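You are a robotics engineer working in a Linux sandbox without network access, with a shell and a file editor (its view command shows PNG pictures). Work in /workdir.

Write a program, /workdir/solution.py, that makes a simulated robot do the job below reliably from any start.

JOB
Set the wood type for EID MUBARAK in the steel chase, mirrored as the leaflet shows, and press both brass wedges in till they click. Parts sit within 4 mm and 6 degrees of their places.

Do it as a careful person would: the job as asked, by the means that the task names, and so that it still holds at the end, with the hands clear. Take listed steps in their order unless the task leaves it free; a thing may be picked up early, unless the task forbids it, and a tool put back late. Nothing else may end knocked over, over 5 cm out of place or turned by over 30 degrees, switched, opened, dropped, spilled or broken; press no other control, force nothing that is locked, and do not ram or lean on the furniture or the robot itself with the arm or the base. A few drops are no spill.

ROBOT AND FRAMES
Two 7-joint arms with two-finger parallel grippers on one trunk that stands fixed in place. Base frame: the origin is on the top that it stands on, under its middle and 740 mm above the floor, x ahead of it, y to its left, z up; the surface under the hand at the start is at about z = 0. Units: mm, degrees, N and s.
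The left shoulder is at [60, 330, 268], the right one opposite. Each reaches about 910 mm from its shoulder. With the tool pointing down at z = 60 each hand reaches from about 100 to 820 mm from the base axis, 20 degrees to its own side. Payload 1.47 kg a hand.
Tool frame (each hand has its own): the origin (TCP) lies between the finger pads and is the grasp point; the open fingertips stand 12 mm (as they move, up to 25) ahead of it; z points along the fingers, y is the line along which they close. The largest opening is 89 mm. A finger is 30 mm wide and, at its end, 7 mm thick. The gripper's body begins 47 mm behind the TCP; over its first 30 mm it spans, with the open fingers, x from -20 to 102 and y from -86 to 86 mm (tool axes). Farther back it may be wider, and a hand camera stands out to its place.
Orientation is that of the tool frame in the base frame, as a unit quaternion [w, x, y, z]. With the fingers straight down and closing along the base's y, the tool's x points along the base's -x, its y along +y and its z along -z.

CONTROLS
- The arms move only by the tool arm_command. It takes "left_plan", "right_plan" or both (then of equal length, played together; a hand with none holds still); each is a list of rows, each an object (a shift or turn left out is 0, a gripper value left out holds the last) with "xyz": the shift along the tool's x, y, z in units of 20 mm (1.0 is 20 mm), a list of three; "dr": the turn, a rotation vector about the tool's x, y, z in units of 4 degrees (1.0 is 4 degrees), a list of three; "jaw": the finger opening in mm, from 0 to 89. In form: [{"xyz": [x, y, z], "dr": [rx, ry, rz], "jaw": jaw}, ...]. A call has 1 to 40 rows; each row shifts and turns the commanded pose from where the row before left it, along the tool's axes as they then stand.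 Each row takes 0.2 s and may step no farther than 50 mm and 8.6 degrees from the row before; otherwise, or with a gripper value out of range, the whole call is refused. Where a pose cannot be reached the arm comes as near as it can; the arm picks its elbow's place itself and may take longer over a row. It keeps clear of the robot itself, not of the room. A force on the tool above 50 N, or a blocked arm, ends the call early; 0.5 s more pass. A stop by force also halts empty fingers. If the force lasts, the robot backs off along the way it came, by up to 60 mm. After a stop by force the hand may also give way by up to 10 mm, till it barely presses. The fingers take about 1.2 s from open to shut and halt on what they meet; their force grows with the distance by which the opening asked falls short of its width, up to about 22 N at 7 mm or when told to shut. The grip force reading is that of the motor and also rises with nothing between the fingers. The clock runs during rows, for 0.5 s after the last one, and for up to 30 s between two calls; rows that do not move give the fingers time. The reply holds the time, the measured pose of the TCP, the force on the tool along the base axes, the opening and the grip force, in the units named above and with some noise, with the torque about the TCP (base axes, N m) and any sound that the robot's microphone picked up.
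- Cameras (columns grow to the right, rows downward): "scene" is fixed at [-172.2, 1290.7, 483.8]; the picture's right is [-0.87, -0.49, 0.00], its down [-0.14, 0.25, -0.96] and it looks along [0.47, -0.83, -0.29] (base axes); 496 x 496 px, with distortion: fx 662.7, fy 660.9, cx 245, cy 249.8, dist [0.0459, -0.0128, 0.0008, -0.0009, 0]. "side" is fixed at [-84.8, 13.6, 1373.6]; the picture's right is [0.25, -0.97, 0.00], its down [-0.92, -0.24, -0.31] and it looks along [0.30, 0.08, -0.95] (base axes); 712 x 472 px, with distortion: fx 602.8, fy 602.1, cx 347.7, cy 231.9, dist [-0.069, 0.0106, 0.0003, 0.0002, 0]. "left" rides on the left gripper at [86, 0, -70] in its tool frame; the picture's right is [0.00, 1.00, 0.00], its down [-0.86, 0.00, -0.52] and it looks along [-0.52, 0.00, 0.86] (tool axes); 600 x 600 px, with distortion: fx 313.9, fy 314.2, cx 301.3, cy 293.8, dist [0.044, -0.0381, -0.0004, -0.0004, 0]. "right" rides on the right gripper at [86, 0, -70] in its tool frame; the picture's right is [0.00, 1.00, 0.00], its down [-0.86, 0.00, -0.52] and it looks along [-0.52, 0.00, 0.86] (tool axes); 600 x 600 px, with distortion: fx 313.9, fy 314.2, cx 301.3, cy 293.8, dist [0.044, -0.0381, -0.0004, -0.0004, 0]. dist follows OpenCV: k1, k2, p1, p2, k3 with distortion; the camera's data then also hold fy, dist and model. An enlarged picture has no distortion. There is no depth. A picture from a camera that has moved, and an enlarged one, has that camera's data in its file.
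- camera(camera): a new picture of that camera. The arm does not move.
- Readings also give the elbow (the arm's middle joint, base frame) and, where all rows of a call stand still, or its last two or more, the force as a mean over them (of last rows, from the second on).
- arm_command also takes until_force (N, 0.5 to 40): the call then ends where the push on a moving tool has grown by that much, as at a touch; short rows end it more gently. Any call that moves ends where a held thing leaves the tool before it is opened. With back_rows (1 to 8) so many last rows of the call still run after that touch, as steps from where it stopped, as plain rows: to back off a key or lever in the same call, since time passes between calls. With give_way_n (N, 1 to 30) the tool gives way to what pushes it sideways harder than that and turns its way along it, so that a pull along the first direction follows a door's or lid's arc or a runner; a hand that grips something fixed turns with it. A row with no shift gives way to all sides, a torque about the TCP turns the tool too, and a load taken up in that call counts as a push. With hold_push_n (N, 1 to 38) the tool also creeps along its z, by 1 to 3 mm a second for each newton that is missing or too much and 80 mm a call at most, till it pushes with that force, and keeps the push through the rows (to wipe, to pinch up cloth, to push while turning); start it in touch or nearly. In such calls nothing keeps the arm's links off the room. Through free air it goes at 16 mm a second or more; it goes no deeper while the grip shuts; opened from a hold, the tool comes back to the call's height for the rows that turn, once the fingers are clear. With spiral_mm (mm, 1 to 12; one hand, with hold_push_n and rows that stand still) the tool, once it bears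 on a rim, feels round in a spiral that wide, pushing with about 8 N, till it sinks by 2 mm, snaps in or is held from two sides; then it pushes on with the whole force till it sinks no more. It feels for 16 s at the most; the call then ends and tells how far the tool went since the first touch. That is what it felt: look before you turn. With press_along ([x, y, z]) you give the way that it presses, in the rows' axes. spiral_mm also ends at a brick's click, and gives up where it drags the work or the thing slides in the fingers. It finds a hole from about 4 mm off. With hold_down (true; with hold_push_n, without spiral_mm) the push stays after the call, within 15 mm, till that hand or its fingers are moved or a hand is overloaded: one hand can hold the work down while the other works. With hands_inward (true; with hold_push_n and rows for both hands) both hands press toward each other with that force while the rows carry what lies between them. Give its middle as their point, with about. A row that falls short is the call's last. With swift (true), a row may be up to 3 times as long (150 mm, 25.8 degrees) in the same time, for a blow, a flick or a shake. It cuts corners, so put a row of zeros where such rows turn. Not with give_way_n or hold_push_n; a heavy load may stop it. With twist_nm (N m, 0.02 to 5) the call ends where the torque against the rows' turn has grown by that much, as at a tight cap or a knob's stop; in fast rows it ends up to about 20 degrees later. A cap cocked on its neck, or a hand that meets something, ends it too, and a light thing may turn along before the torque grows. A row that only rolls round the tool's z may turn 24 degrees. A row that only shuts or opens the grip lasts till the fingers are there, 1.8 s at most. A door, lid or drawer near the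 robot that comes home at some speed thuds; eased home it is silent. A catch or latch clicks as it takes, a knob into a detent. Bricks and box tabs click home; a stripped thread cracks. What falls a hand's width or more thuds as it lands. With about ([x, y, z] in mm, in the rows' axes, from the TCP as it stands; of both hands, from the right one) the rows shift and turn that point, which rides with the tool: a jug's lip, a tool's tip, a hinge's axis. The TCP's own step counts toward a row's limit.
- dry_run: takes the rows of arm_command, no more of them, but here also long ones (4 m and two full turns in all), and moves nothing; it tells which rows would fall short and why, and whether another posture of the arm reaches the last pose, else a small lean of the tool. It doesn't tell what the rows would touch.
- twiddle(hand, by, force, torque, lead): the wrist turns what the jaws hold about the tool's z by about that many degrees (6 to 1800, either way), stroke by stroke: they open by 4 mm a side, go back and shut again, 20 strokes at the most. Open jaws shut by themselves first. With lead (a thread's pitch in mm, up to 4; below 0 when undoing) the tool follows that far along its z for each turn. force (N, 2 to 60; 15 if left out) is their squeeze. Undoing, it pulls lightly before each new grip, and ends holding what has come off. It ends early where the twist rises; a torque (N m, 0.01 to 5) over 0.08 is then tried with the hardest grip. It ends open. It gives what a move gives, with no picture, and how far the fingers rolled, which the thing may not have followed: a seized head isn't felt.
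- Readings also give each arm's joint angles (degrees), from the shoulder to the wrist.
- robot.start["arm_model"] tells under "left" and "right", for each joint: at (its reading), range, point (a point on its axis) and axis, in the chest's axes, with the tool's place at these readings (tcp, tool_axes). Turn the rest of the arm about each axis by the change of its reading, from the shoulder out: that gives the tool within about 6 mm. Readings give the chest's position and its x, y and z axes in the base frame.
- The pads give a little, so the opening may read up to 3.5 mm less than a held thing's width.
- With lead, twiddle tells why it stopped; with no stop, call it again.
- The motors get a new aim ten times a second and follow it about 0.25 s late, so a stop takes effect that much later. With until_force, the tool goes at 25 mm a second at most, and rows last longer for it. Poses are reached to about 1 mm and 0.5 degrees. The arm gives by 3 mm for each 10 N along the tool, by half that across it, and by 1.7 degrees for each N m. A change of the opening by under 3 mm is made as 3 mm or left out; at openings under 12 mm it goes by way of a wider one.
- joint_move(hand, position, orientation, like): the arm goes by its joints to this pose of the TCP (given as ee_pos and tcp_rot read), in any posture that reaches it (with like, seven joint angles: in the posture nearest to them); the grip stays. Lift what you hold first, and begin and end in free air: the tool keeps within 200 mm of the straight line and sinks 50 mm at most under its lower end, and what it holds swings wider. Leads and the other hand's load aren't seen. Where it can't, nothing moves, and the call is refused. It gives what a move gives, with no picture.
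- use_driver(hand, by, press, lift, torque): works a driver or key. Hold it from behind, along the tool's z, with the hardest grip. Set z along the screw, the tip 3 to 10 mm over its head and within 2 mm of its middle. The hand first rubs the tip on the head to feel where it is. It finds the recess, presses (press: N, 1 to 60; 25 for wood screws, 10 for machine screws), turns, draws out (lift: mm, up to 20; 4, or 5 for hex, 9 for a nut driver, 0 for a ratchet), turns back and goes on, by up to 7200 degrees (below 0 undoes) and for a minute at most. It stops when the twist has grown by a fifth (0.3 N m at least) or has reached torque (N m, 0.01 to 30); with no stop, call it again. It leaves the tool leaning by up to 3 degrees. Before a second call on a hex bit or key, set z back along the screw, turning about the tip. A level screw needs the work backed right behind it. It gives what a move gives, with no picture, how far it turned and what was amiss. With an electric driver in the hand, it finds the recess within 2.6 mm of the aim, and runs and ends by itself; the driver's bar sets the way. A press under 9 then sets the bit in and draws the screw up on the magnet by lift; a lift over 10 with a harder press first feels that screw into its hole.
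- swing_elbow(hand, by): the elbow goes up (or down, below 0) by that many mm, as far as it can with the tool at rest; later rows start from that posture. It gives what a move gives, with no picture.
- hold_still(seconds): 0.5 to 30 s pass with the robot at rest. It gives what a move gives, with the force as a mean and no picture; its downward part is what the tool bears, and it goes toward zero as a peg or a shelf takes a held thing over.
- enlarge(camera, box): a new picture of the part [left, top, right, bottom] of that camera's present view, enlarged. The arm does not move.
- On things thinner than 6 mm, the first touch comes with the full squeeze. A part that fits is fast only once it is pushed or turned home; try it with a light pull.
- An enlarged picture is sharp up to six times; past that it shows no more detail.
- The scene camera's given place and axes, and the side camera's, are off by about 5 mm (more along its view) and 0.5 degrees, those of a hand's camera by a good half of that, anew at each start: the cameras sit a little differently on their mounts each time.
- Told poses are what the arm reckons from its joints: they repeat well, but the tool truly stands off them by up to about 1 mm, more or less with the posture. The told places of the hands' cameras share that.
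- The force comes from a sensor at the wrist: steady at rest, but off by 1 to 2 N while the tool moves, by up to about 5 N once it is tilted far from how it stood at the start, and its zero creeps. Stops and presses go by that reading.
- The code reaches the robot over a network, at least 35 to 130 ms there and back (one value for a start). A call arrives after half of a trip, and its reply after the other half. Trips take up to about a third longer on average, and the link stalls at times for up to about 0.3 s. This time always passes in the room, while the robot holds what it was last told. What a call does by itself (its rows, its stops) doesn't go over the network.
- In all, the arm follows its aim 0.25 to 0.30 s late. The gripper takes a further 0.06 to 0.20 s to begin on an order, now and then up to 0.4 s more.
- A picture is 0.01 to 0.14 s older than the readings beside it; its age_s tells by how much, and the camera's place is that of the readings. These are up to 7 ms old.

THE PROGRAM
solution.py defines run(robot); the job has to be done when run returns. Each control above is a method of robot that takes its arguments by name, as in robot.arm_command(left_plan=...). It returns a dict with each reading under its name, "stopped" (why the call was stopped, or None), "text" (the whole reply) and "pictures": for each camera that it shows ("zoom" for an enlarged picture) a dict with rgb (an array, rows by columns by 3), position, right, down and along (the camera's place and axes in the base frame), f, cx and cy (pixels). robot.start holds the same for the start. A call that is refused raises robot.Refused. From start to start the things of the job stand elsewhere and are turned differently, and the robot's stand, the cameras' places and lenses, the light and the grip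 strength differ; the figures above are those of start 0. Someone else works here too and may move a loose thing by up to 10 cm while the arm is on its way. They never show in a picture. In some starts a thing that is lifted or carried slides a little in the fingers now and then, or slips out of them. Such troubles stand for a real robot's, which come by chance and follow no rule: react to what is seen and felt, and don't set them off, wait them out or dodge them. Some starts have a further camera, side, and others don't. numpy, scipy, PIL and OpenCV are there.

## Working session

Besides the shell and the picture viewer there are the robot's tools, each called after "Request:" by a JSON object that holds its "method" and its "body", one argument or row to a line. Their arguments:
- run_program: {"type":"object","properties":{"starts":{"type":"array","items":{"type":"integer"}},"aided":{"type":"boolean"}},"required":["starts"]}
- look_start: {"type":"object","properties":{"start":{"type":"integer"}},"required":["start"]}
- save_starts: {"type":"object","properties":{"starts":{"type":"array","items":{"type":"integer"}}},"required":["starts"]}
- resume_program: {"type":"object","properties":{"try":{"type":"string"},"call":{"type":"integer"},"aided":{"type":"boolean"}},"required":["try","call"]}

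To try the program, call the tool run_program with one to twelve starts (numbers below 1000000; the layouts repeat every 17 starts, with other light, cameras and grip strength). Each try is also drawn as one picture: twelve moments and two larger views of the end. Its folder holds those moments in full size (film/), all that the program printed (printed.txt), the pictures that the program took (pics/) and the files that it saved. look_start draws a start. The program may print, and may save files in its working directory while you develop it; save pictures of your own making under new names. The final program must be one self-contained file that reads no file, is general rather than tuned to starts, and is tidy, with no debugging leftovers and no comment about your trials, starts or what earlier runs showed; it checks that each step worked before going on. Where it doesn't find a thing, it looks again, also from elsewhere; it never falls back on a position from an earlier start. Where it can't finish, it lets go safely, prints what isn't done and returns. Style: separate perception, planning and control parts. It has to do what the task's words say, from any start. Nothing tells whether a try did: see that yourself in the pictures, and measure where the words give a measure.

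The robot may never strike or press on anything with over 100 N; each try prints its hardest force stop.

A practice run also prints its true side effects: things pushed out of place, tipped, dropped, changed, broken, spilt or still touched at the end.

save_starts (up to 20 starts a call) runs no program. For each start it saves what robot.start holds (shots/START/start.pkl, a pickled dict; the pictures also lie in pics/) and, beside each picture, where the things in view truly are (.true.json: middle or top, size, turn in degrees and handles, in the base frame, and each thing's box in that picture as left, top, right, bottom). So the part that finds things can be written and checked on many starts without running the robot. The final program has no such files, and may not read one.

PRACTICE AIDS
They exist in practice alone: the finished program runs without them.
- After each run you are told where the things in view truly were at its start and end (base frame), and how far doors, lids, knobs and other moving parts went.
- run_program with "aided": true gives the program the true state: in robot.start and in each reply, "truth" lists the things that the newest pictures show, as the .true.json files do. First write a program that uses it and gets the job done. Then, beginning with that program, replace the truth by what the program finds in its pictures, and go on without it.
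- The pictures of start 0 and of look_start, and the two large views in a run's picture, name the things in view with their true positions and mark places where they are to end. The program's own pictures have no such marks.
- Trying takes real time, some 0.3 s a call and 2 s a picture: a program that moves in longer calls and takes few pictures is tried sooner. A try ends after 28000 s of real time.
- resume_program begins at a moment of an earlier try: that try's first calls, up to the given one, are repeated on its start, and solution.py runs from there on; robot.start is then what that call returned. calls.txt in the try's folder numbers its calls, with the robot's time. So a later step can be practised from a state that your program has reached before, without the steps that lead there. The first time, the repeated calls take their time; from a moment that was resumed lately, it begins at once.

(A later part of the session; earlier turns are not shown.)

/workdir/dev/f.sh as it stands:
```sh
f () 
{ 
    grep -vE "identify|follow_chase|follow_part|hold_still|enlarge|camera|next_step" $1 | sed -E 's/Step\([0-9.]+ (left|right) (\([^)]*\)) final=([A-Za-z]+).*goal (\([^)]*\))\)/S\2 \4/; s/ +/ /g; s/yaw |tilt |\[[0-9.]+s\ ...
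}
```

```bash
cd /workdir; cat src/00_head.py | cut -c1-200; cat src/30_control.py
```

```text
"""Sets the mirrored wood type for EID MUBARAK in the chase and locks both lines with the wedges.

The file has five parts: the shapes of the things, perception, planning, control and the job.
Units are mm, degrees, N and s. A pose is a 4 x 4 matrix, in the base frame unless said otherwise.
"""
import copy
import heapq
import itertools
from collections import namedtuple

import cv2
import numpy as np
from scipy.spatial import ConvexHull, Delaunay
from scipy.spatial.transform import Rotation

# ======================================================================================
# Geometry, and the shapes of the things
# ======================================================================================

X, Y, Z = np.eye(3)
Box = namedtuple("Box", "pose half")


def unit(v):
    return v / np.maximum(np.linalg.norm(v, axis=-1, keepdims=True), 1e-9)


def dot(a, b):
    return np.sum(a * b, -1)


def swing(axis, a, b):
    """The angle about an axis that takes a to b."""
    return np.degrees(np.arctan2(dot(axis, np.cross(a, b)), dot(a, b) - dot(a, axis) * dot(b, axis)))


def pose_of(place=(0, 0, 0), axes=np.eye(3)):
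    pose = np.eye(4)
    pose[:3, :3], pose[:3, 3] = axes, place
    return pose


def shift(x=0.0, y=0.0, z=0.0):
    return pose_of((x, y, z))


def turn(axis, angle):
    return pose_of(axes=Rotation.from_rotvec(np.multiply(axis, angle), degrees=True).as_matrix())


def flat(x, y, z, yaw):
    return shift(x, y, z) @ turn(Z, yaw)


def inverse(pose):
    return pose_of(-pose[:3, :3].T @ pose[:3, 3], pose[:3, :3].T)


def apply(pose, points):
    return np.asarray(points) @ pose[:3, :3].T + pose[:3, 3]


def turn_vector(axes):
    return Rotation.from_matrix(axes[..., :3, :3]).as_rotvec(degrees=True)


def distance(a, b):
    return float(np.linalg.norm(a[:3, 3] - b[:3, 3]))


def angle_between(a, b):
    return float(np.linalg.norm(turn_vector(a[:3, :3].T @ b[:3, :3])))


def yaw_of(pose):
    return float(np.degrees(np.arctan2(pose[1, 0], pose[0, 0])))


def grid(*axes):
    return np.stack(np.meshgrid(*axes, indexing="ij"), -1).astype(float)


def corners(box):
    return apply(box.pose, grid(*[(-1, 1)] * 3).reshape(-1, 3) * box.half)


def box_distance(box, points):
    """Distance of points from a box; below zero inside it."""
    over = np.abs((points - box.pose[:3, 3]) @ box.pose[:3, :3]) - box.half
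    return np.linalg.norm(np.maximum(over, 0), axis=-1) + np.minimum(over.max(-1), 0)


def rectangle(half_x, half_y, y=0.0):
    return [(half_x, y - half_y), (half_x, y + half_y), (-half_x, y + half_y), (-half_x, y - half_y)]


def arc(x, radius, start, end):
    return [(x + radius * np.cos(a), radius * np.sin(a)) for a in np.radians(np.linspace(start, end, 21))]


def mirror_x(half):
    return half + [(-x, y) for x, y in half[::-1] if x]


def mirror_y(half):
    return half + [(x, -y) for x, y in half[::-1] if y]


# The raised faces of the type as they are to be seen from above: an outline, then its holes.
GLYPHS = {
    "crescent": [arc(-1.8, 14.6, -129, 129) + arc(-8.1, 11.6, 104, -104)[1:-1]],
    "star": [mirror_x([(0, 13.9), (4.2, 4.2), (14.7, 3.1), (6.8, -3.8), (9.1, -14.1), (0, -8.7)])],
    "E": [[(-9.5, 15), (9.5, 15), (9.5, -15), (-9.5, -15), (-9.5, -9.8), (4.3, -9.8), (4.3, -2), (-5.3, -2),
           (-5.3, 3.2), (4.3, 3.2), (4.3, 9.8), (-9.5, 9.8)]],
    "I": [rectangle(2.6, 15)],
    "D": [mirror_y([(11.5, 15), (-1.3, 15), (-5.3, 13.8), (-8.8, 10.2), (-10.9, 5.3), (-11.5, 0)]),
          mirror_y([(6.3, 9.8), (-0.3, 9.8), (-2.3, 9.3), (-4.4, 7.2), (-5.7, 4), (-6.3, 0)])],
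    "M": [mirror_x([(0, -1.3), (10.9, 15), (16, 15), (16, -15), (10.8, -15), (10.8, 5), (0, -10.9)])],
    "U": [mirror_x([(0, -9.8), (3.2, -9), (5, -7.7), (6.5, -5.7), (7.1, -3.2), (7.1, 15), (12.3, 15),
                    (12.3, -3.9), (11.4, -8.1), (8.5, -12), (4.7, -14.2), (0, -15)])],
    "B": [[(10.7, 15), (1, 15), (-2.6, 14.4), (-5.8, 12.6), (-8.1, 9.8), (-8.8, 6.1), (-8.1, 3.3), (-6.9, 1.5),
           (-8.1, 0.4), (-10.2, -2.8), (-10.7, -6.1), (-10, -9.5), (-7.6, -12.5), (-4.2, -14.4), (0.4, -15),
           (10.7, -15)],
          [(5.5, -1.9), (5.5, -9.8), (-0.4, -9.8), (-2.8, -9.3), (-5.1, -7.2), (-5.4, -5.5), (-4, -3), (-0.8, -1.8)],
          [(5.5, 9.8), (5.5, 3.4), (1.3, 3.3), (-2.3, 4.5), (-3.4, 6.4), (-2.1, 8.8), (1.3, 9.8)]],
    "A": [mirror_x([(3.1, 15), (13.5, -13), (13.5, -15), (8.7, -15), (6.1, -8.6)]), mirror_x([(0, 8), (4.2, -3.3)])],
    "R": [[(11.3, 15), (-0.1, 15), (-3.5, 14.4), (-6.8, 12.6), (-9.2, 9.7), (-10.2, 5.6), (-9.4, 2.4), (-6.9, -0.9),
           (-3.8, -3.1), (-11.2, -12.6), (-11.2, -15), (-6.3, -15), (2.7, -3.5), (6, -3.5), (6, -15), (11.3, -15)],
          [(6, 9.8), (6, 1.8), (0.2, 1.8), (-2.4, 2.5), (-4.6, 4.7), (-4.8, 6.1), (-3.4, 8.5), (0.2, 9.8)]],
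    "K": [[(-11.6, 15), (-12.7, 13.5), (-0.8, 1.9), (-12.7, -12.5), (-12.7, -15), (-7.7, -15), (3.3, -2.1),
           (7.6, -5.9), (7.6, -15), (12.8, -15), (12.8, 15), (7.6, 15), (7.6, 1.8), (-6.7, 15)]],
}
RELIEF = 2.0
WIDTHS = {"crescent": 31.0, "E": 22.0, "I": 13.0, "D": 26.0, "star": 33.0, "M": 34.7, "U": 27.5, "B": 24.5,
          "A": 30.0, "R": 25.0, "K": 28.4, "wedge": 15.0}
HALF = {kind: np.array([width / 2, 17.0, 10.5 if kind == "wedge" else 11.5]) for kind, width in WIDTHS.items()}
WEDGE_CORNERS = np.array([(side * x, y, z) for side in (-1, 1) for y in (-16.65, 16.65)
                          for x, z in ((7.3, 10.15), (7.3, -3.4), (4.85, -10.15))])

# The chase's frame lies on the table under its middle; x runs along the lines, toward their beginning.
CHASE_HALF = np.array([130.0, 68.0, 7.5])
CHASE_BED = (118.6, 56.3)
CHASE_FLOOR, CHASE_TOP = 5.0, 15.0
SLOT_HALF_WIDTH, CHAMFER = 17.6, 1.0
Line = namedtuple("Line", "y half_length kinds")
LINES = (Line(28.0, 71.1, ("crescent", "E", "I", "D", "star", "wedge")),
         Line(-28.0, 109.2, ("M", "U", "B", "A", "R", "A", "K", "wedge")))

Slot = namedtuple("Slot", "kind line pose")


def slots_of(line):
    """The places of a line's parts in the chase's frame, from its beginning on."""
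    widths = np.array([WIDTHS[kind] for kind in line.kinds])
    gap = (2 * line.half_length - widths.sum()) / (len(widths) + 1)
    middles = line.half_length - np.cumsum(widths + gap) + widths / 2
    return [Slot(kind, line, shift(x, line.y, CHASE_FLOOR + HALF[kind][2])) for kind, x in zip(line.kinds, middles)]


SLOTS = [slot for line in LINES for slot in slots_of(line)]
CHASE_WALLS = [Box(shift(x, y, CHASE_TOP / 2), np.array([half_x, half_y, CHASE_TOP / 2]) - CHAMFER / 2)
               for line in LINES for side in (-1, 1)
               for x, y, half_x, half_y in ((0, line.y + side * (SLOT_HALF_WIDTH + 10), CHASE_HALF[0], 10),
                                            (side * (line.half_length + 10), line.y, 10, 20))]

BOARD_HALF = np.array([130.0, 67.5, 4.0])

# The leaflet's frame lies at the middle of its foot; the sheet leans back toward y.
LEAFLET_SIZE, LEAFLET_LEAN = (420.0, 310.0), 30.0
# Its print: left, right, bottom, top, and the brightness against the paper's.
LEAFLET_PRINT = ((-185, 185, 282, 300, 0.65), (-188, -82, 196, 245, 0.3), (-58, 62, 22, 88, 0.3),
                 (75, 195, 19, 83, 0.3), (-66, 50, 192, 238, 0.55), (78, 200, 190, 238, 0.55),
                 (-172, -67, 98, 146, 0.55), (-66, 32, 110, 163, 0.55), (82, 188, 107, 162, 0.55),
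                 (-150, -67, 15, 82, 0.55))


# ======================================================================================
# Control
# ======================================================================================

class Hands:
    """The two arms with their grippers and cameras. Moves give the reason for a stop, or None."""

    def __init__(self, robot):
        self.robot = robot
        self.postures, self.sounds = {}, []
        self.note(robot.start, at_rest=True)
        self.aims = {side: self.tool(side) for side in SIDES}
        self.lenses = {side: robot.start["pictures"][side] for side in SIDES}
        self.told_mounts = {side: inverse(self.tool(side)) @ Picture.told_pose(self.lenses[side]) for side in SIDES}
        self.mounts = dict(self.told_mounts)

    def note(self, reply, at_rest=False):
        self.reply, self.at_rest = reply, at_rest
        self.postures.update({side: np.array(reply[side + "_joint angles"]) for side in SIDES})
        if reply.get("heard"):
            self.sounds.append(str(reply["heard"]))
        return reply.get("stopped")

    def tool(self, side):
        quaternion = np.roll(self.reply[side + "_tcp_rot"], -1)
        return pose_of(self.reply[side + "_ee_pos"], Rotation.from_quat(quaternion).as_matrix())

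    def opening(self, side):
        return self.reply[side + "_opening"]

    def holds(self, side, width):
        return -4.5 < self.opening(side) - width < 2.5

    def calibrate(self, side, shots):
        """Finds the camera's true place on its hand from the open fingers in its pictures."""
        pictures = [Picture(shot, self.told_mounts[side]) for shot in shots]
        found = fit(pictures, finger_rims(), np.eye(4), (4, 4, 4, 0.02, 0.02, 0.02), 6.0)
        if share(found) > 0.7:
            self.mounts[side] = shift(*-found.pose[:3, 3]) @ self.told_mounts[side]
        return share(found) > 0.7

    def come_to_rest(self):
        if not self.at_rest:
            self.note(self.robot.hold_still(seconds=0.6), at_rest=True)

    def shoot(self, camera):
        self.come_to_rest()
        return self.robot.camera(camera=camera)["pictures"][camera]

    def as_picture(self, side, shot):
        tool = self.tool(side)
        return Picture(shot, tool @ self.mounts[side], hand_boxes(tool, self.opening(side)))

    def picture(self, side, middle=None, radius=None):
        """A picture from a hand's camera: all that it sees, or enlarged to this radius round a point."""
        if middle is None:
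            return self.as_picture(side, self.shoot(side))
        self.come_to_rest()
        view = Picture(self.lenses[side], self.tool(side) @ self.mounts[side])
        half = int(np.clip(radius / view.pixel_size(middle), 50, view.size.min() / 2))
        column, row = np.clip(view.project(middle), half, view.size - half).astype(int).tolist()
        reply = self.robot.enlarge(camera=side, box=[column - half, row - half, column + half, row + half])
        return self.as_picture(side, reply["pictures"]["zoom"])

    def rows(self, side, poses):
        rows, last = [], self.aims[side]
        for pose in poses:
            for stage in between(last, pose, 45):
                change, last = inverse(last) @ stage, stage
                rows.append({"xyz": (change[:3, 3] / 20).tolist(), "dr": (turn_vector(change) / 4).tolist()})
        return rows

    def can_follow(self, side, poses):
        reply = self.robot.dry_run(**{side + "_plan": self.rows(side, poses)[:40]})
        return not any("fall short" in key for key in reply)

    def follow(self, side, poses, jaw=None, until_force=None):
        rows = self.rows(side, poses)
        if jaw is not None:
            rows[0]["jaw"] = float(jaw)
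        options = {} if until_force is None else {"until_force": until_force}
        stop = None
        while rows and not stop:
            stop = self.note(self.robot.arm_command(**{side + "_plan": rows[:40]}, **options))
            rows = rows[40:]
        tool = self.tool(side)
        if stop or distance(tool, poses[-1]) > 3 or angle_between(tool, poses[-1]) > 2.5:
            self.aims[side] = tool
            return stop or "fell short"
        self.aims[side] = poses[-1]
        return None

    def feel_round(self, side, push, radius):
        """Presses a held part down and feels round in a spiral until it sinks."""
        down = -self.aims[side][2, :3]
        self.note(self.robot.arm_command(**{side + "_plan": [{}, {}]}, hold_push_n=push, spiral_mm=radius,
                                         press_along=down.tolist()))
        self.aims[side] = self.tool(side)

    def joint_move(self, side, pose, posture):
        quaternion = np.roll(Rotation.from_matrix(pose[:3, :3]).as_quat(), 1)
        try:
            stop = self.note(self.robot.joint_move(hand=side, position=pose[:3, 3].tolist(),
                                                   orientation=quaternion.tolist(), like=posture.tolist()))
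        except self.robot.Refused:
            return "refused"
        arrived = not stop and distance(self.tool(side), pose) < 3
        self.aims[side] = pose if arrived else self.tool(side)
        return None if arrived else stop or "fell short"

    def set_jaw(self, side, opening):
        return self.note(self.robot.arm_command(**{side + "_plan": [{"jaw": float(np.clip(opening, 0, FULL_OPENING))}]}))
```

```bash
cd /workdir; source dev/f.sh; f runs/023_start24/log.txt 325 395 170; echo; f runs/023_start3/log.txt 155 196 170
```

```text
 325 456.2 . arm left n=14 [158.8, -141.6, 34.0] o=33.9 F [-1.3, 1.7, 5.7] q [102, 44, -38, 96, 37, 81, 7] 
 325 456.2 < lower D(144.0 -128.0 12.0 -48.7 90.0) S(1, 300, 1) (144.0 -128.0 13.0 -36.6 90.0) (158.6 -141.4 34.0 -42.4 150.7) => True  
 325 456.2 < put D(144.0 -128.0 12.0 -48.7 90.0) S(1, 300, 1) (144.0 -128.0 13.0 -36.6 90.0) => True  
 326 457.9 . arm left n=1 jaw=41.9 [158.7, -141.7, 34.1] o=42.0 F [-1.1, 1.1, 1.3] q [102, 44, -38, 96, 37, 80, 7] 
 327 459.1 . arm left n=3 [158.7, -140.6, 96.3] o=42.0 F [-1.1, 1.2, 1.1] q [102, 38, -39, 95, 33, 86, 10] 
 329 460.3 < take_step D(144.1 -128.5 13.1 -33.7 89.4) S(1, 300, 1) (144.0 -128.0 13.0 -36.6 90.0)   
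 329 460.3 TOPPLED D(144.1 -128.5 13.1 -33.7 89.4)
 329 460.3 < forget D(144.1 -128.5 13.1 -33.7 89.4)   
 329 460.3 > fill slot:D
 329 460.3 > find_parts D
 329 460.3 > look_round D [144.1, -128.5, 13.1] 6
 330 461.8 . arm left n=2 [174.7, -156.4, 132.9] o=42.0 F [-0.9, 0.5, 0.8] q [112, 29, -46, 102, 27, 74, 11] 
 332 462.9 < find_tumbled pic D [144.1, -128.5, 13.1] 108   
 332 462.9 < look_round D [144.1, -128.5, 13.1] 6 => True  
 332 462.9 < find_parts D   
 332 462.9 < misfit D(144.7 -128.9 13.0 -49.3 90.0) slot:D => [[127.7, -228.0, -3.5] 99.49]  
 332 462.9 > take_step D(144.7 -128.9 13.0 -49.3 90.0) S(1, 300, 1) (373.0 -1.8 16.3 -90.2 0.1)
 333 469.2 . joi left n=0 [189.9, -170.5, 96.2] o=42.0 F [-1.0, 1.0, 1.4] q [64, 39, 8, 83, 9, 84, 25] 
 333 469.2 < travel left [64.8, 39.3, 6.2, 83.2, 9.7, 84.6, 24.8] (190.3 -170.7 96.1 -42.5 150.0) => True  
 337 471.7 . arm left n=1 jaw=47.0 [190.0, -170.5, 96.1] o=46.8 F [-1.0, 1.3, 1.2] q [64, 39, 8, 83, 9, 84, 25] 
 338 475.2 . arm left n=3 [163.4, -145.8, 34.8] o=46.8 F [-1.3, 1.2, 1.2] q [65, 39, 8, 95, 10, 73, 25] 
 339 476.7 . arm left n=1 jaw=24.0 [163.6, -145.8, 34.8] o=33.9 F [-1.3, 1.4, 1.6] q [65, 39, 8, 95, 9, 73, 25] 
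 340 477.9 . arm left n=2 [163.6, -146.4, 83.3] o=33.9 F [-1.1, 1.4, 1.1] q [64, 34, 9, 94, 9, 79, 26] 
 340 477.9 < pick D(144.6 -128.6 62.0 -43.9 90.0) S(1, 300, 1) (373.0 -1.8 16.3 -90.2 0.1)   
 341 478.9 . arm left n=1 [162.9, -145.6, 107.1] o=33.9 F [-1.3, 1.3, 0.8] q [64, 32, 9, 93, 9, 82, 26] 
 342 481.7 . joi left n=0 [506.4, -85.7, 239.0] o=33.9 F [-0.3, -0.6, -0.7] q [-25, 28, 73, 113, -34, 33, -21] 
 343 483.6 . joi left n=0 [372.4, 23.0, 111.1] o=33.9 F [-2.4, -1.5, -0.7] q [-63, 66, 72, 155, -39, 0, -57] 
 343 483.6 < travel left [-62.9, 65.8, 71.9, 154.7, -38.6, 0.8, -57.3] (373.1 22.6 111.1 -90.2 119.9) [(-12.0 0.0 30.9 0.0 120.0) [13.0, 17.0, 11.5]] => True  
 344 484.4 . arm left n=1 [373.4, 22.9, 85.6] o=33.9 F [-2.3, -1.6, -0.5] q [-60, 67, 66, 154, -40, -2, -59] 
 344 484.4 < carry left D(373.0 1.7 60.3 -90.2 0.1) (373.1 22.6 86.1 -90.2 119.9) (373.1 22.6 42.1 -90.2 119.9) => True  
 346 485.6 < follow_held pic D(372.9 0.5 61.4 -90.7 0.9) (372.9 22.8 85.8 -90.2 119.8) => True  
 347 489.2 . arm left n=13 [373.8, 25.6, 42.1] o=33.9 F [-2.5, -2.3, 1.3] q [-55, 70, 58, 151, -42, -6, -63] 
 347 489.2 < work_in S(1, 300, 1) (373.0 -1.8 16.3 -90.2 0.1) 39.85 1.00   
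 348 490.8 . arm left n=5 [373.8, 24.4, 41.9] o=33.9 F [-2.5, -1.7, 1.1] q [-55, 70, 58, 151, -42, -6, -63]  in row 5 (left hand): the force on the tool changed by as muc
 348 490.8 < lower D(373.7 2.1 17.5 -90.2 0.6) S(1, 300, 1) (373.0 -1.8 16.3 -90.2 0.1) (374.0 25.5 39.8 -88.7 119.6) => True  
 348 490.8 < put D(373.7 2.1 17.5 -90.2 0.6) S(1, 300, 1) (373.0 -1.8 16.3 -90.2 0.1) => True  
 349 492.0 . arm left n=1 jaw=41.9 [373.9, 24.7, 40.9] o=42.0 F [-2.5, -1.6, -0.1] q [-54, 70, 58, 151, -42, -6, -63] 
 350 493.3 . arm left n=3 [373.7, 25.2, 104.9] o=42.0 F [-2.2, -1.6, -0.1] q [-62, 66, 70, 155, -40, 0, -57] 
 352 494.4 < misfit crescent(373.7 -64.4 15.7 -90.5 0.2) slot:crescent => [[-0.2, -0.3, 0.7] 0.60]  
 352 494.4 < misfit E(373.5 -37.6 16.5 -90.0 0.5) slot:E => [[-0.3, -0.5, 1.3] 0.09]  
 352 494.4 < misfit I(373.4 -20.2 16.2 -90.1 0.6) slot:I => [[0.2, -0.6, 0.9] 0.21]  
 352 494.4 < take_step D(373.7 2.6 17.0 -91.3 1.0) S(1, 300, 1) (373.0 -1.8 16.3 -90.2 0.1)   
 352 494.4 < misfit D(373.7 2.6 17.0 -91.3 1.0) slot:D => [[-2.8, -0.3, 1.5] 1.45]  
 352 494.4 > take_step D(373.7 2.6 17.0 -91.3 1.0) S(1, 0, 1) (373.9 -0.2 15.4 -90.0 0.5)
 353 497.2 . joi left n=0 [55.1, -202.5, 200.2] o=42.0 F [-2.3, -1.6, 0.2] q [6, 16, 74, 147, -31, -20, -78] 
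 354 499.3 . joi left n=0 [374.0, 5.2, 115.9] o=42.0 F [-0.3, 0.3, 0.2] q [21, 7, 26, 130, -5, 45, -41] 
 354 499.3 < travel left [21.5, 6.7, 25.1, 129.6, -5.1, 45.0, -41.2] (373.4 5.0 115.4 -91.3 179.0) => True  
 356 500.5 < misfit E(373.0 -38.6 17.6 -90.3 0.5) slot:E => [[0.8, 0.0, 1.2] 0.21]  
 356 500.5 < misfit I(372.9 -20.9 17.3 -90.3 0.0) slot:I => [[1.0, -0.2, 0.9] 0.34]  
 358 501.8 . arm left n=1 jaw=47.0 [373.5, 4.7, 115.9] o=47.1 F [-0.4, 0.2, 0.1] q [21, 7, 26, 130, -5, 45, -41] 
 359 505.3 . arm left n=3 [372.7, 5.3, 44.3] o=46.8 F [-0.4, 0.3, 0.5] q [22, 16, 24, 133, -12, 33, -37] 
 360 506.7 . arm left n=1 jaw=24.0 [373.1, 5.3, 44.6] o=33.9 F [1.1, 0.1, 0.7] q [22, 16, 24, 133, -12, 33, -37] 
 361 509.2 . arm left n=2 [373.4, 6.0, 86.9] o=33.9 F [-0.3, 0.3, 0.1] q [20, 10, 26, 132, -7, 40, -41] 
 361 509.2 < pick D(373.3 1.5 60.5 -91.7 0.1) S(1, 0, 1) (373.9 -0.2 15.4 -90.0 0.5)   
 363 510.1 . arm left n=1 [373.7, 6.8, 85.9] o=33.9 F [-0.5, 0.4, 0.0] q [21, 10, 25, 132, -7, 40, -39] 
 363 510.1 < carry left D(373.9 3.3 59.5 -90.0 0.5) (373.8 7.1 85.9 -90.0 179.5) (373.8 7.1 41.9 -90.0 179.5) => True  
 365 511.3 < follow_held pic D(373.6 2.0 59.7 -89.9 0.3) (373.7 6.7 86.0 -90.2 179.6) => True  
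 366 515.1 . arm left n=13 [373.5, 6.6, 44.9] o=33.9 F [-1.1, 0.3, 1.1] q [23, 16, 23, 132, -13, 35, -34]  in row 13 (left hand): the force on the tool changed by as much
 367 516.3 . arm left n=3 [373.6, 6.4, 44.7] o=33.9 F [-2.1, 1.7, 5.2] q [22, 16, 23, 132, -13, 35, -34] 
 367 516.3 < work_in S(1, 0, 1) (373.9 -0.2 15.4 -90.0 0.5) 41.81 1.00   
 368 517.7 . arm left n=5 [373.4, 5.5, 44.9] o=33.9 F [-1.6, 1.0, 3.2] q [23, 16, 23, 132, -13, 35, -34]  in row 4 (left hand): the force on the tool changed by as much a
 368 517.7 < lower D(373.3 1.2 18.6 -89.9 0.7) S(1, 0, 1) (373.9 -0.2 15.4 -90.0 0.5) (373.9 6.5 41.8 -90.3 178.6) => True  
 368 517.7 < put D(373.3 1.2 18.6 -89.9 0.7) S(1, 0, 1) (373.9 -0.2 15.4 -90.0 0.5) => True  
 369 519.3 . arm left n=1 jaw=41.9 [373.5, 5.8, 42.6] o=42.0 F [-0.4, 0.3, 0.1] q [23, 17, 23, 132, -13, 34, -34] 
 370 520.6 . arm left n=3 [373.6, 5.5, 107.2] o=42.0 F [-0.3, 0.4, 0.1] q [21, 8, 26, 130, -6, 44, -39] 
 372 521.8 < misfit crescent(372.8 -64.8 16.9 -91.1 0.1) slot:crescent => [[-0.3, 0.1, 0.7] 0.84]  
 372 521.8 < misfit E(372.9 -38.5 17.5 -90.5 0.9) slot:E => [[0.3, 0.1, 1.3] 0.40]  
 372 521.8 < misfit I(372.8 -21.0 17.2 -90.3 0.3) slot:I => [[0.5, -0.2, 0.9] 0.34]  
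 372 521.8 < take_step D(373.5 2.0 18.0 -90.5 0.4) S(1, 0, 1) (373.9 -0.2 15.4 -90.0 0.5)   
 372 521.8 < misfit D(373.5 2.0 18.0 -90.5 0.4) slot:D => [[-2.7, 0.4, 1.7] 0.67]  
 372 521.8 > take_step D(373.5 2.0 18.0 -90.5 0.4) S(1, 0, 1) (373.1 -0.6 16.3 -90.4 0.5)
 373 523.4 . arm left n=1 [373.6, 6.0, 114.0] o=42.0 F [-0.4, 0.1, 0.1] q [20, 6, 26, 131, -4, 43, -42] 
 375 524.6 < misfit E(373.0 -38.5 17.7 -90.4 0.8) slot:E => [[0.7, 0.1, 1.3] 0.53]  
 375 524.6 < misfit I(372.9 -20.9 17.3 -90.4 0.0) slot:I => [[0.9, -0.1, 0.9] 0.35]  
 377 525.9 . arm left n=1 jaw=47.0 [373.7, 6.0, 113.9] o=46.8 F [-0.4, 0.0, 0.1] q [20, 6, 26, 131, -4, 43, -42] 
 378 529.4 . arm left n=3 [374.3, 5.9, 42.1] o=46.8 F [-0.2, 0.1, 0.2] q [22, 16, 23, 133, -12, 32, -36] 
 379 530.9 . arm left n=1 jaw=24.0 [373.4, 5.6, 41.8] o=33.9 F [-2.6, -0.4, 0.6] q [22, 16, 24, 133, -12, 32, -36] 
 380 533.2 . arm left n=2 [374.1, 6.0, 84.7] o=33.9 F [-0.2, 0.1, -0.1] q [20, 10, 26, 132, -7, 39, -40] 
 380 533.2 < pick D(373.6 2.3 60.6 -90.3 0.5) S(1, 0, 1) (373.1 -0.6 16.3 -90.4 0.5)   
 382 534.2 . arm left n=1 [374.1, 5.8, 84.5] o=33.9 F [-0.3, 0.1, 0.0] q [21, 10, 26, 132, -8, 39, -39] 
 382 534.2 < carry left D(373.1 2.9 60.4 -90.4 0.5) (372.9 5.8 86.8 -90.4 179.5) (372.9 5.8 42.8 -90.4 179.5) => True  
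 384 535.3 < follow_held pic D(374.2 2.8 60.0 -91.1 0.7) (374.1 5.8 84.5 -90.6 179.5) => True  
 385 539.2 . arm left n=13 [373.2, 5.6, 42.0] o=33.9 F [-0.6, 0.4, 0.8] q [22, 16, 23, 133, -13, 33, -35]  in row 13 (left hand): the force on the tool changed by as much
 385 539.2 < work_in S(1, 0, 1) (373.1 -0.6 16.3 -90.4 0.5) 40.54 1.00   
 386 541.0 . arm left n=6 [373.3, 0.9, 42.2] o=33.9 F [-2.8, 2.2, 1.2] q [23, 17, 23, 132, -13, 33, -34] 
 386 541.0 < lower D(373.3 -2.5 17.5 -90.6 0.6) S(1, 0, 1) (373.1 -0.6 16.3 -90.4 0.5) (372.9 5.1 40.5 -89.9 179.4) => True  
 386 541.0 < put D(373.3 -2.5 17.5 -90.6 0.6) S(1, 0, 1) (373.1 -0.6 16.3 -90.4 0.5) => True  
 387 542.0 . arm left n=1 jaw=41.9 [373.9, 0.6, 41.6] o=42.0 F [-0.5, 0.2, 0.1] q [23, 17, 23, 132, -13, 33, -34] 
 388 543.3 . arm left n=3 [373.7, 0.1, 105.8] o=42.0 F [-0.3, 0.2, -0.1] q [21, 8, 26, 130, -6, 42, -39] 
 390 544.5 < misfit crescent(373.1 -64.6 17.0 -90.7 0.3) slot:crescent => [[0.1, 0.1, 0.8] 0.63]  
 390 544.5 < misfit E(373.2 -38.4 17.6 -90.3 1.2) slot:E => [[0.8, 0.1, 1.3] 0.65]  
 390 544.5 < misfit I(373.0 -20.8 17.3 -90.2 0.0) slot:I => [[1.0, -0.2, 0.9] 0.53]  
 390 544.5 < take_step D(373.8 -1.5 17.7 -90.3 0.1) S(1, 0, 1) (373.1 -0.6 16.3 -90.4 0.5)   
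 390 544.5 < misfit D(373.8 -1.5 17.7 -90.3 0.1) slot:D => [[1.4, 0.5, 1.3] 0.44]  
 390 544.5 < fill slot:D   
 390 544.5 > take_step star(234.2 23.2 11.5 -2.7 0.0) S(1, 45, 0) (192.0 16.0 16.5 71.7 90.0)
 391 547.5 . joi left n=0 [288.2, -75.5, 80.5] o=42.0 F [-1.0, 0.0, 0.6] q [4, 20, 53, 130, -3, 38, -62] 
 392 549.3 . joi left n=0 [305.9, 20.1, 82.4] o=42.0 F [-2.9, 0.3, 1.6] q [-23, 64, 74, 110, -25, 84, -115] 
 392 549.3 < travel left [-23.4, 64.9, 74.8, 110.0, -26.2, 83.8, -114.5] (305.8 19.8 81.8 177.3 135.0) => True  

 156 230.2 < forget E(430.5 319.0 19.5 47.7 0.0)   
 156 230.2 < pick E(430.5 319.0 19.5 47.7 0.0) S(1, 30, 1) (144.0 -128.0 11.0 -34.5 90.0) => elsewhere  
 156 230.2 < take_step E(430.5 319.0 19.5 47.7 0.0) S(1, 30, 1) (144.0 -128.0 11.0 -34.5 90.0) => elsewhere  
 156 230.2 > fill slot:E
 156 230.2 > find_parts E
 156 230.2 > look_round E [430.5, 319.0, 19.5] 6
 157 231.7 . arm left n=2 [457.9, 345.5, 134.4] o=46.8 F [0.7, -0.9, -0.2] q [-7, 3, 0, 129, 11, 61, 32] 
 159 232.9 < look_round E [430.5, 319.0, 19.5] 6 => True  
 159 232.9 < find_parts E   
 159 232.9 < misfit E(370.9 249.4 19.6 25.4 0.0) slot:E => [[-273.6, 21.7, 1.6] 113.49]  
 159 232.9 > take_step E(370.9 249.4 19.6 25.4 0.0) S(1, 0, 1) (358.5 -24.8 17.0 -88.1 0.3)
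 160 235.4 . joi left n=0 [365.8, 247.5, 117.7] o=46.8 F [0.4, 0.0, -0.5] q [-6, -21, 22, 156, 11, 44, 32] 
 160 235.4 < travel left [-5.7, -21.1, 21.8, 156.4, 11.1, 43.8, 32.1] (366.4 247.3 118.0 25.4 180.0) => True  
 164 240.3 . arm left n=3 [367.1, 248.9, 46.4] o=46.8 F [0.3, -0.2, -0.5] q [-8, -7, 24, 160, 6, 26, 35] 
 165 241.7 . arm left n=1 jaw=24.0 [367.2, 248.9, 46.5] o=34.1 F [0.3, -0.2, -0.3] q [-8, -7, 24, 160, 6, 26, 35] 
 166 242.7 . arm left n=2 [367.2, 248.9, 86.8] o=34.1 F [0.5, -0.5, -0.8] q [-6, -16, 22, 158, 10, 36, 32] 
 166 242.7 < pick E(371.8 251.0 60.5 25.2 0.0) S(1, 0, 1) (358.5 -24.8 17.0 -88.1 0.3)   
 168 246.5 . arm left n=15 [357.9, -16.7, 86.7] o=34.1 F [0.6, -0.4, -0.6] q [15, 12, 35, 130, -11, 41, -31] 
 168 246.5 < carry left E(358.4 -21.3 61.0 -88.1 0.3) (358.3 -16.4 87.4 -88.1 179.7) (358.3 -16.4 43.4 -88.1 179.7) => True  
 170 247.6 < follow_held pic E(358.0 -22.2 61.7 -88.0 6.4) (357.9 -16.3 87.2 -87.7 179.7) => True  
 171 251.2 . arm left n=13 [358.0, -13.8, 43.8] o=34.1 F [-0.4, 0.6, 3.6] q [14, 16, 32, 136, -12, 26, -32] 
 171 251.2 < work_in S(1, 0, 1) (358.5 -24.8 17.0 -88.1 0.3) 41.02 1.00   
 172 252.6 . arm left n=5 [358.3, -15.5, 43.8] o=34.1 F [-0.4, -0.9, 2.4] q [14, 16, 32, 136, -12, 26, -32]  in row 4 (left hand): the force on the tool changed by as muc
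 172 252.6 < lower E(358.8 -24.1 19.1 -88.1 0.6) S(1, 0, 1) (358.5 -24.8 17.0 -88.1 0.3) (357.7 -13.6 41.0 -87.9 174.0) => True  
 172 252.6 < put E(358.8 -24.1 19.1 -88.1 0.6) S(1, 0, 1) (358.5 -24.8 17.0 -88.1 0.3) => True  
 173 253.8 . arm left n=1 jaw=42.1 [357.6, -14.3, 41.5] o=41.9 F [0.1, -0.5, -0.5] q [15, 16, 32, 136, -12, 25, -32] 
 174 255.0 . arm left n=3 [357.5, -14.6, 106.0] o=41.9 F [-0.1, -0.3, -0.8] q [10, 6, 38, 135, 0, 35, -40] 
 176 256.2 < misfit crescent(359.3 -52.1 16.4 -89.2 0.0) slot:crescent => [[0.2, 0.1, 0.6] 1.08]  
 176 256.2 < take_step E(358.5 -24.9 18.2 -88.4 0.8) S(1, 0, 1) (358.5 -24.8 17.0 -88.1 0.3)   
 176 256.2 < misfit E(358.5 -24.9 18.2 -88.4 0.8) slot:E => [[-0.2, 0.1, 2.3] 0.50]  
 176 256.2 > take_step E(358.5 -24.9 18.2 -88.4 0.8) S(1, 0, 1) (358.4 -25.1 15.9 -88.2 0.4)
 177 257.7 . arm left n=1 [356.4, -17.2, 114.6] o=41.9 F [0.3, -0.3, -0.4] q [13, 8, 37, 130, -8, 44, -33] 
 179 258.9 < misfit crescent(359.2 -52.3 16.7 -89.1 0.0) slot:crescent => [[-0.0, 0.1, 0.4] 1.07]  
 181 260.2 . arm left n=1 jaw=47.0 [356.5, -17.2, 114.7] o=46.8 F [0.4, -0.5, -0.4] q [13, 8, 37, 129, -8, 44, -33] 
 182 263.7 . arm left n=3 [357.2, -17.5, 42.4] o=46.8 F [0.7, -0.7, -0.2] q [17, 19, 32, 131, -18, 34, -26] 
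 183 265.1 . arm left n=1 jaw=24.0 [358.2, -17.4, 42.8] o=34.1 F [3.1, -0.3, 0.2] q [17, 19, 32, 131, -18, 34, -25] 
 184 267.4 . arm left n=2 [357.1, -17.5, 84.7] o=34.1 F [0.6, -0.5, -0.6] q [14, 13, 36, 130, -12, 40, -30] 
 184 267.4 < pick E(358.2 -25.1 60.5 -88.2 0.2) S(1, 0, 1) (358.4 -25.1 15.9 -88.2 0.4)   
 186 268.3 . arm left n=1 [357.7, -13.4, 84.6] o=34.1 F [0.4, -0.3, -0.7] q [14, 12, 36, 131, -11, 40, -31] 
 186 268.3 < carry left E(358.2 -21.6 59.9 -88.2 0.4) (357.9 -14.7 86.4 -88.2 179.6) (357.9 -14.7 42.4 -88.2 179.6) => True  
 188 269.5 < follow_held pic E(357.8 -21.6 59.9 -87.6 0.1) (357.7 -13.5 84.6 -88.1 179.8) => True  
 189 273.3 . arm left n=13 [358.4, -13.3, 42.7] o=34.1 F [0.4, -0.4, 0.5] q [16, 19, 32, 131, -18, 34, -27]  in row 13 (left hand): the force on the tool changed by as mu
 189 273.3 < work_in S(1, 0, 1) (358.4 -25.1 15.9 -88.2 0.4) 40.39 1.00   
 190 274.9 . arm left n=5 [358.4, -17.1, 42.8] o=34.1 F [1.6, 0.0, -0.4] q [17, 19, 32, 131, -18, 35, -26] 
 190 274.9 < lower E(358.6 -26.1 18.0 -88.1 0.2) S(1, 0, 1) (358.4 -25.1 15.9 -88.2 0.4) (358.5 -13.6 40.4 -88.5 179.7) => True  
 190 274.9 < put E(358.6 -26.1 18.0 -88.1 0.2) S(1, 0, 1) (358.4 -25.1 15.9 -88.2 0.4) => True  
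 191 276.1 . arm left n=1 jaw=42.1 [358.4, -17.1, 42.8] o=41.9 F [0.3, -0.4, -0.4] q [17, 19, 32, 131, -18, 35, -26] 
 192 277.3 . arm left n=3 [358.5, -17.3, 106.4] o=41.9 F [0.4, -0.1, -0.8] q [13, 10, 37, 129, -9, 44, -33] 
 194 278.4 < misfit crescent(359.5 -52.2 16.7 -88.9 0.1) slot:crescent => [[-0.1, 0.1, 0.5] 0.89]  
 194 278.4 < take_step E(358.6 -24.4 17.9 -88.6 0.4) S(1, 0, 1) (358.4 -25.1 15.9 -88.2 0.4)   
 194 278.4 < misfit E(358.6 -24.4 17.9 -88.6 0.4) slot:E => [[-1.1, 0.1, 1.7] 0.47]  
 194 278.4 < fill slot:E   
 194 278.4 > take_step I(467.4 -186.0 11.5 175.8 0.0) S(1, 30, 1) (144.0 -128.0 6.5 3.7 90.0)
 195 281.8 . joi left n=0 [410.1, -182.3, 93.9] o=41.9 F [-2.6, 0.6, -1.6] q [80, 31, -22, 107, -29, 31, -98] 
 195 281.8 < travel left [82.8, 31.7, -24.4, 107.2, -26.5, 30.1, -99.2] (409.6 -181.7 94.0 175.8 150.0) => True  
```

```bash
cd /workdir; cat src/22_steps.py
```

```text
# ---- Grasps, and the steps that bring a part to its place ----

SIDES = ("left", "right")
DOWNWARD = np.diag([-1.0, 1.0, -1.0, 1.0])
HOVER, LIFT, CLEAR_HEIGHT, SIDE_GAP = 72.0, 44.0, 64.0, 3.5
Grasp = namedtuple("Grasp", "pose width opening")
Step = namedtuple("Step", "cost side grasp goal final posture key")


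def lean_of(poses):
    return np.degrees(np.arccos(np.clip(-poses[..., 2, 2], -1, 1)))


def grasps_across(kind, axis, heading, flip):
    """Tool poses in a part's frame that close across one of its axes and come from one heading round that
    axis, with their costs. They differ in how deep and how far aside they hold it."""
    half = HALF[kind]
    closing, above = np.eye(3)[axis], np.eye(3)[1 if axis == 2 else 2]
    ahead = -apply(turn(closing, heading), above)
    across = closing * (-1 if flip else 1)
    axes = np.column_stack([np.cross(across, ahead), across, ahead])
    usual = 13 - half[2]
    depth, aside = grid(usual + np.array([0, 2, 4.5, 7]), np.arange(-12, 12.1, 1.0)).reshape(-1, 2).T
    tips = np.outer(aside, axes[:, 0]) - np.outer(depth, ahead)
    face = grid(*[np.arange(0.75 - h, h, 1.5) if k != axis else [0] for k, h in enumerate(half)]).reshape(-1, 3)
    face = face[face[:, 2] < half[2] - RELIEF * (kind != "wedge")]
    on_pad = (face - tips[:, None]) @ axes
    area = np.sum((np.abs(on_pad[..., 0]) < FINGER_HALF_WIDTH) & (on_pad[..., 2] < 0), 1) * 1.5 ** 2
    poses = np.repeat(pose_of(axes=axes)[None], len(tips), 0)
    poses[:, :3, 3] = tips - tip_reach(2 * half[axis]) * ahead
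    costs = 0.1 * np.abs(aside) + 0.4 * (depth - usual) + 100 / np.maximum(area, 1)
    return poses[area > 55], costs[area > 55]


def approach_of(tool):
    """The poses from the grasp back to where the hand hovers and looks."""
    return between(tool, tool @ shift(z=-HOVER))


def lift_of(tool, height=LIFT):
    return between(tool, shift(z=height) @ tool)


def entry_of(kind, goal):
    """Where a part goes down into its slot, before it is slid home."""
    return goal @ shift(x=0.7 if kind == "wedge" else -SIDE_GAP)


class Planner:
    """Chooses what the arms do, from what the scene holds and where the arms are."""

    def __init__(self, start, scene, postures):
        self.arms = {side: Arm(start, side) for side in SIDES}
        self.scene, self.postures = scene, postures
        self.rests = {}

    def robot_balls(self, side, posture):
        arm = self.arms[side]
        hand = np.vstack([BODY_BALLS, [(0, y, z, 32) for y in (-50, 0, 50) for z in (-5, -45)]])
        return np.vstack([arm.column, arm.balls(posture), placed_balls(arm.forward(posture)[0], hand)])

    def space(self, side, opening=FULL_OPENING, without=None, load=None, beside_parked=False):
        other = SIDES[1 - SIDES.index(side)]
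        posture = self.parking(other) if beside_parked else self.postures[other]
        return Space(self.arms[side], backdrop(self.scene.leaflet), self.scene.boxes(without),
                     np.vstack([MAST_BALLS, self.robot_balls(other, posture)]), opening, load)

    def parking(self, side):
        """A folded posture that faces away from the work as far as the wall allows."""
        now = self.postures[side]
        if side not in self.rests:
            space = Space(self.arms[side], backdrop(self.scene.leaflet), [], MAST_BALLS)
            postures = np.array([(-heading, -25, 0, 125, 0, 80, 0) for heading in (80, 60, 100, 120)]
                                + [(-heading, -60, 0, 125, 0, 105, 0) for heading in (40, 20, 0, -20)], float)
            postures[:, 6] = np.clip(now[6], -140, 140)
            self.rests[side] = next((posture for posture in postures[space.slack(postures) > 25]
                                     if space.joint_route(now, posture) is not None), now)
        return np.r_[self.rests[side][:6], np.clip(now[6], -140, 140)]

    def is_parked(self, side):
        return np.abs(self.postures[side] - self.parking(side))[:6].max() < 15

    def effort(self, side, postures):
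        """About how long it takes until this arm is in each of the postures."""
        other = SIDES[1 - SIDES.index(side)]
        return np.abs(postures - self.postures[side]).max(-1) / JOINT_SPEED + 4 * (not self.is_parked(other))

    def look(self, poses, sides=SIDES, costs=None):
        """The side and posture that take a hand most easily to one of the poses, with the pose's index."""
        options = []
        for side in sides:
            space = self.space(side, beside_parked=True)
            for k in np.flatnonzero(space.hand_slack(np.array(poses)) > 12):
                postures, _, discomfort = space.stances(poses[k], most=6)
                totals = discomfort + self.effort(side, postures) + (0 if costs is None else costs[k])
                options += [(total, side, posture, k) for total, posture in zip(totals, postures)]
        return [option[1:] for option in sorted(options, key=lambda option: option[0])]

    def holds(self, part, axes, rest):
        """The ways to hold a part that suit both how it lies and how it is to rest, the cheapest first."""
        found = []
        for axis, heading in itertools.product(axes, range(0, 360, 15)):
            ahead = -apply(turn(np.eye(3)[axis], heading), np.eye(3)[1 if axis == 2 else 2])
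            leans = [np.degrees(np.arccos(np.clip(-pose[2, :3] @ ahead, -1, 1))) for pose in (part.pose, rest)]
            if max(leans) < 62 and min(leans) < 47:
                found += [((leans[0] / 22) ** 2 + (leans[1] / 22) ** 2, (axis, heading, flip)) for flip in (0, 1)]
        return sorted(found)

    def steps(self, part, goals, final, axes, refused):
        """Steps that take a part to one of the goals in one go. The goals share their way up."""
        found = []
        for lean_cost, hold in self.holds(part, axes, goals[0]):
            if lean_cost > min((step.cost for step in found), default=np.inf) - 4:
                break
            poses, costs = grasps_across(part.kind, *hold)
            width = 2 * HALF[part.kind][hold[0]]
            for side in SIDES:
                if len(poses) and (side, hold, final) not in refused:
                    found += self.steps_with(side, part, poses, costs + lean_cost, width, goals, final, hold)
        return sorted(found, key=lambda step: step.cost)

    def steps_with(self, side, part, poses, costs, width, goals, final, hold):
        if distance(part.pose, shift(*self.arms[side].shoulder)) > 900:
            return []
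        wide, narrow, shut = (self.space(side, width + room, part, beside_parked=True) for room in (13, 7, 0))
        slacks = [space.hand_slack(part.pose @ poses) for space in (wide, narrow)]
        roomy = slacks[0] > np.minimum(slacks[1] - 1, 2)
        slack = np.minimum(np.where(roomy, *slacks), shut.hand_slack(part.pose @ poses) + 1)
        costs = np.where(slack > 0, costs + 0.4 * np.maximum(3 - slack, 0) + 1.0 * ~roomy, np.inf)
        steps, picks = [], {}
        for rank, goal in enumerate(goals):
            if len(steps) >= 3 or not np.isfinite(costs.min()):
                break
            slack = np.minimum(shut.hand_slack(goal @ poses), narrow.hand_slack(goal @ poses))
            totals = np.where(slack > (0 if final else 1), costs + 0.8 * np.maximum(0.8 - slack, 0), np.inf)
            k = totals.argmin()
            if not np.isfinite(totals[k]):
                continue
            pick, put = part.pose @ poses[k], goal @ poses[k]
            if k not in picks:
                free = narrow.hand_slack(np.vstack([approach_of(pick), lift_of(pick)])).min() > 0
                picks[k] = narrow.stances(pick, approach_of(pick)) if free else ([], [], [])
            low, high, pick_costs = picks[k]
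            if not len(low):
                break
            there, _, put_costs = narrow.stances(put, lift_of(put, LIFT + 20))
            if len(there) and narrow.hand_slack(lift_of(put)).min() > 0:
                onward = (np.abs(low[:, None] - there).max(-1) / 30 + put_costs).min(1)
                total = totals[k] + pick_costs + self.effort(side, high) + onward + 0.05 * rank
                grasp = Grasp(poses[k], width, width + (13 if roomy[k] else 7))
                steps.append(Step(total.min(), side, grasp, goal, final, high[total.argmin()], (side, hold, final)))
        return steps

    def spots(self, part):
        """Free places on the table between the things, the handiest first."""
        places = TABLE[::2, ::2].reshape(-1, 3)
        places = places[self.scene.is_on_table(places)]
        room = np.min([box_distance(box, places) for box in self.scene.boxes(part) + [backdrop(self.scene.leaflet)[0][0]]]
                      + [np.linalg.norm(places, axis=1) - 110]
                      + [np.linalg.norm((places - bump)[:, :2], axis=1) - 50 for bump in self.scene.bumps], 0)
        chase = self.scene.chase[:3, 3]
        awkward = [np.abs(np.linalg.norm((p - arm.shoulder)[..., :2], axis=-1) - 400).clip(100) / 100
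                   for p in (places, chase) for arm in self.arms.values()]
        costs = (np.minimum(awkward[0] + awkward[2], awkward[1] + awkward[3]) * 2 - np.minimum(room, 80) / 20
                 + np.linalg.norm(places - chase, axis=1) / 250 + np.linalg.norm(places - part.pose[:3, 3], axis=1) / 400)
        costs[room < np.linalg.norm(HALF[part.kind][:2]) + 10] = np.inf
        chosen = []
        while len(chosen) < 8 and costs.min(initial=np.inf) < np.inf:
            chosen.append(places[costs.argmin()])
            costs[np.linalg.norm(places - chosen[-1], axis=1) < 60] = np.inf
        return chosen

    def put_downs(self, part, up, spot, yaws, refused):
        """Steps that put a part down on a spot with one of its axes upward."""
        rest = level(part.pose, up)
        axes = [k for k in (1, 0, 2) if not up[k] and abs(part.pose[2, k]) < 0.6]
        goals = [shift(*spot[:2], np.abs(up) @ HALF[part.kind]) @ turn(Z, yaw) @ rest for yaw in yaws]
        return self.steps(part, goals, False, axes, refused)

    def choices(self, part, goal, refused, spots, may_move):
        """Steps toward a goal: the last one, then such that turn the part the right way up, then such
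        that only move it. Each comes with the cost of the whole way."""
        for step in self.steps(part, [goal], True, [1], refused)[:1]:
            yield step.cost, step
        ups = [] if part.pose[2, 2] > 0.7 else [Z] if part.pose[2, 2] > -0.5 else [X, -X, Y, -Y]
        for spot, up in itertools.product(spots, ups):
            for step in self.put_downs(part, up, spot, (0, 40, -40, 80, -80, 120, -120, 160, -160), refused)[:2]:
                yield step.cost + self.onward_cost(part, step.goal, goal), step
        for spot, yaw in itertools.product(spots[:4] if may_move else [], range(0, 360, 45)):
            if yaw or np.linalg.norm((spot - part.pose[:3, 3])[:2]) > 30:
                for step in self.put_downs(part, upper_axis(part.pose), spot, [yaw], refused)[:1]:
                    yield step.cost + self.onward_cost(part, step.goal, goal) + 6, step

    def onward_cost(self, part, pose, goal):
        real, part.pose = part.pose, pose
        costs = (cost for cost, _ in self.choices(part, goal, (), [pose[:3, 3]], False))
        cost = next((cost for cost in costs if cost < np.inf), np.inf if pose[2, 2] > -0.5 else 200)
        part.pose = real
        return cost

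    def next_step(self, part, goal, refused=()):
        """The first step of a good way that brings a part to its goal, or None."""
        best, good_enough = (np.inf, None), np.interp(part.pose[2, 2], (-1, 0, 1), (62, 34, 24))
        for cost, step in self.choices(part, goal, refused, self.spots(part), True):
            best = min(best, (cost, step), key=lambda choice: choice[0])
            good_enough += 1
            if best[0] < good_enough:
                break
        return best[1]

    def clearing(self, part, refused):
        """A step that puts a part on a free spot, or None."""
        steps = (step for spot, yaw in itertools.product(self.spots(part), (0, 45, -45, 90, -90))
                 for step in self.put_downs(part, upper_axis(part.pose), spot, [yaw], refused))
        return next(steps, None)

    def next_move(self, part, goal, refused):
        """The part to move next, which may be one in the way, and its step or None."""
        scene = self.scene
        other = scene.in_the_way(part, entry_of(part.kind, goal), -1.2, scene.parts)
        if other is None:
            step = self.next_step(part, goal, refused)
            other = scene.in_the_way(part, part.pose, 25, [loose for loose in scene.parts if loose.slot is None])
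            if step is not None or other is None:
                return part, step
        return other, self.clearing(other, refused)

    def pressing(self, wedge):
        """Ways to touch a wedge's top with an edge of the shut fingertips, the best first.
        Each is a side, the posture above the wedge and the pose at the touch."""
        top, along = apply(wedge.pose, HALF["wedge"] * Z), turn(Z, yaw_of(self.scene.chase))
        options = []
        for side, flip, lean in itertools.product(SIDES, (0, 180), (0, 10, -10, 19, -19, 28, -28)):
            edge = FINGER_HALF_WIDTH * (1 if lean >= 0 else -1) * (-1 if flip else 1)
            aside = apply(along, X * (0 if lean else HALF["wedge"][0] - 2.5))
            touch = shift(*top + aside) @ along @ turn(Y, lean) @ turn(Z, flip) @ DOWNWARD
            touch = touch @ shift(edge, 0, -tip_reach(0))
            space = self.space(side, 0, wedge, beside_parked=True)
            slack = space.hand_slack(np.array([touch, *lift_of(touch, CLEAR_HEIGHT)]))
            if slack[0] > -0.5 and slack.min() > -7.5:
                _, postures, costs = space.stances(touch, lift_of(touch, CLEAR_HEIGHT))
                costs = costs + self.effort(side, postures) + (lean / 5) ** 2 - 2 * min(slack.min(), 0)
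                options += [(costs[k], side, postures[k], touch) for k in np.argsort(costs)[:2]]
        return [option[1:] for option in sorted(options, key=lambda option: option[0])]


def looking(eye, heading, slant, mount):
    """The tool pose that puts a hand's camera at the eye, looking down with a slant toward a heading."""
    axes = turn(Z, heading) @ DOWNWARD @ turn(Y, np.degrees(np.arctan2(-mount[0, 2], mount[2, 2])) - slant)
    return shift(*eye) @ axes @ shift(*-mount[:3, 3])


def survey_poses(unseen, height, mount, tried):
    """Tool poses from which a hand's camera sees much that is unseen, and costs for seeing less."""
    offsets = grid(*[np.arange(-50, 51) * TABLE_STEP] * 2, [0])[:, :, 0]
    options = []
    for heading in range(0, 360, 45):
        ahead, aside, _ = np.moveaxis(apply(turn(Z, -heading), offsets), -1, 0) / (height - 20)
        view = (ahead > -0.38) & (ahead < 0.55) & (np.abs(aside) < 0.72 + 0.25 * ahead)
        gains = cv2.filter2D(unseen.astype(np.float32), -1, view.astype(np.float32), borderType=cv2.BORDER_CONSTANT)
        options += [(gain, place, heading) for gain, place in zip(gains[::11, ::11].ravel(), TABLE[::11, ::11].reshape(-1, 3))]
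    options = sorted((option for option in options if option[0] > 0.01 * unseen.sum() + 1), key=lambda option: -option[0])
    options = options[:30] + options[30:300:9]
    poses = [(looking(place + height * Z, heading, 17, mount), 16 * (1 - gain / options[0][0])) for gain, place, heading in options]
    poses = [(pose, cost) for pose, cost in poses
             if all(distance(pose, old) > 100 or angle_between(pose, old) > 60 for old in tried)]
    return [pose for pose, _ in poses], [cost for _, cost in poses]


def slanted_views(place, headings, slants, mount, tried, apart):
    """Tool poses from which a hand's camera looks at a place, apart from those tried, and their costs.
    The headings and slants of its line of sight come with costs of their own."""
    views = []
    for (heading, askew), (slant, cost), roll in itertools.product(headings, slants, (0, 90, -90)):
        eye = place + 215 * apply(turn(Z, heading) @ turn(Y, -slant), Z)
        tool = looking(eye, heading + roll, 20 if roll else slant + 6, mount)
        if all(np.linalg.norm(eye - old) > apart for old in tried):
            views.append((tool, askew + cost + abs(roll) / 45))
    return [tool for tool, _ in views], [cost for _, cost in views]
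```

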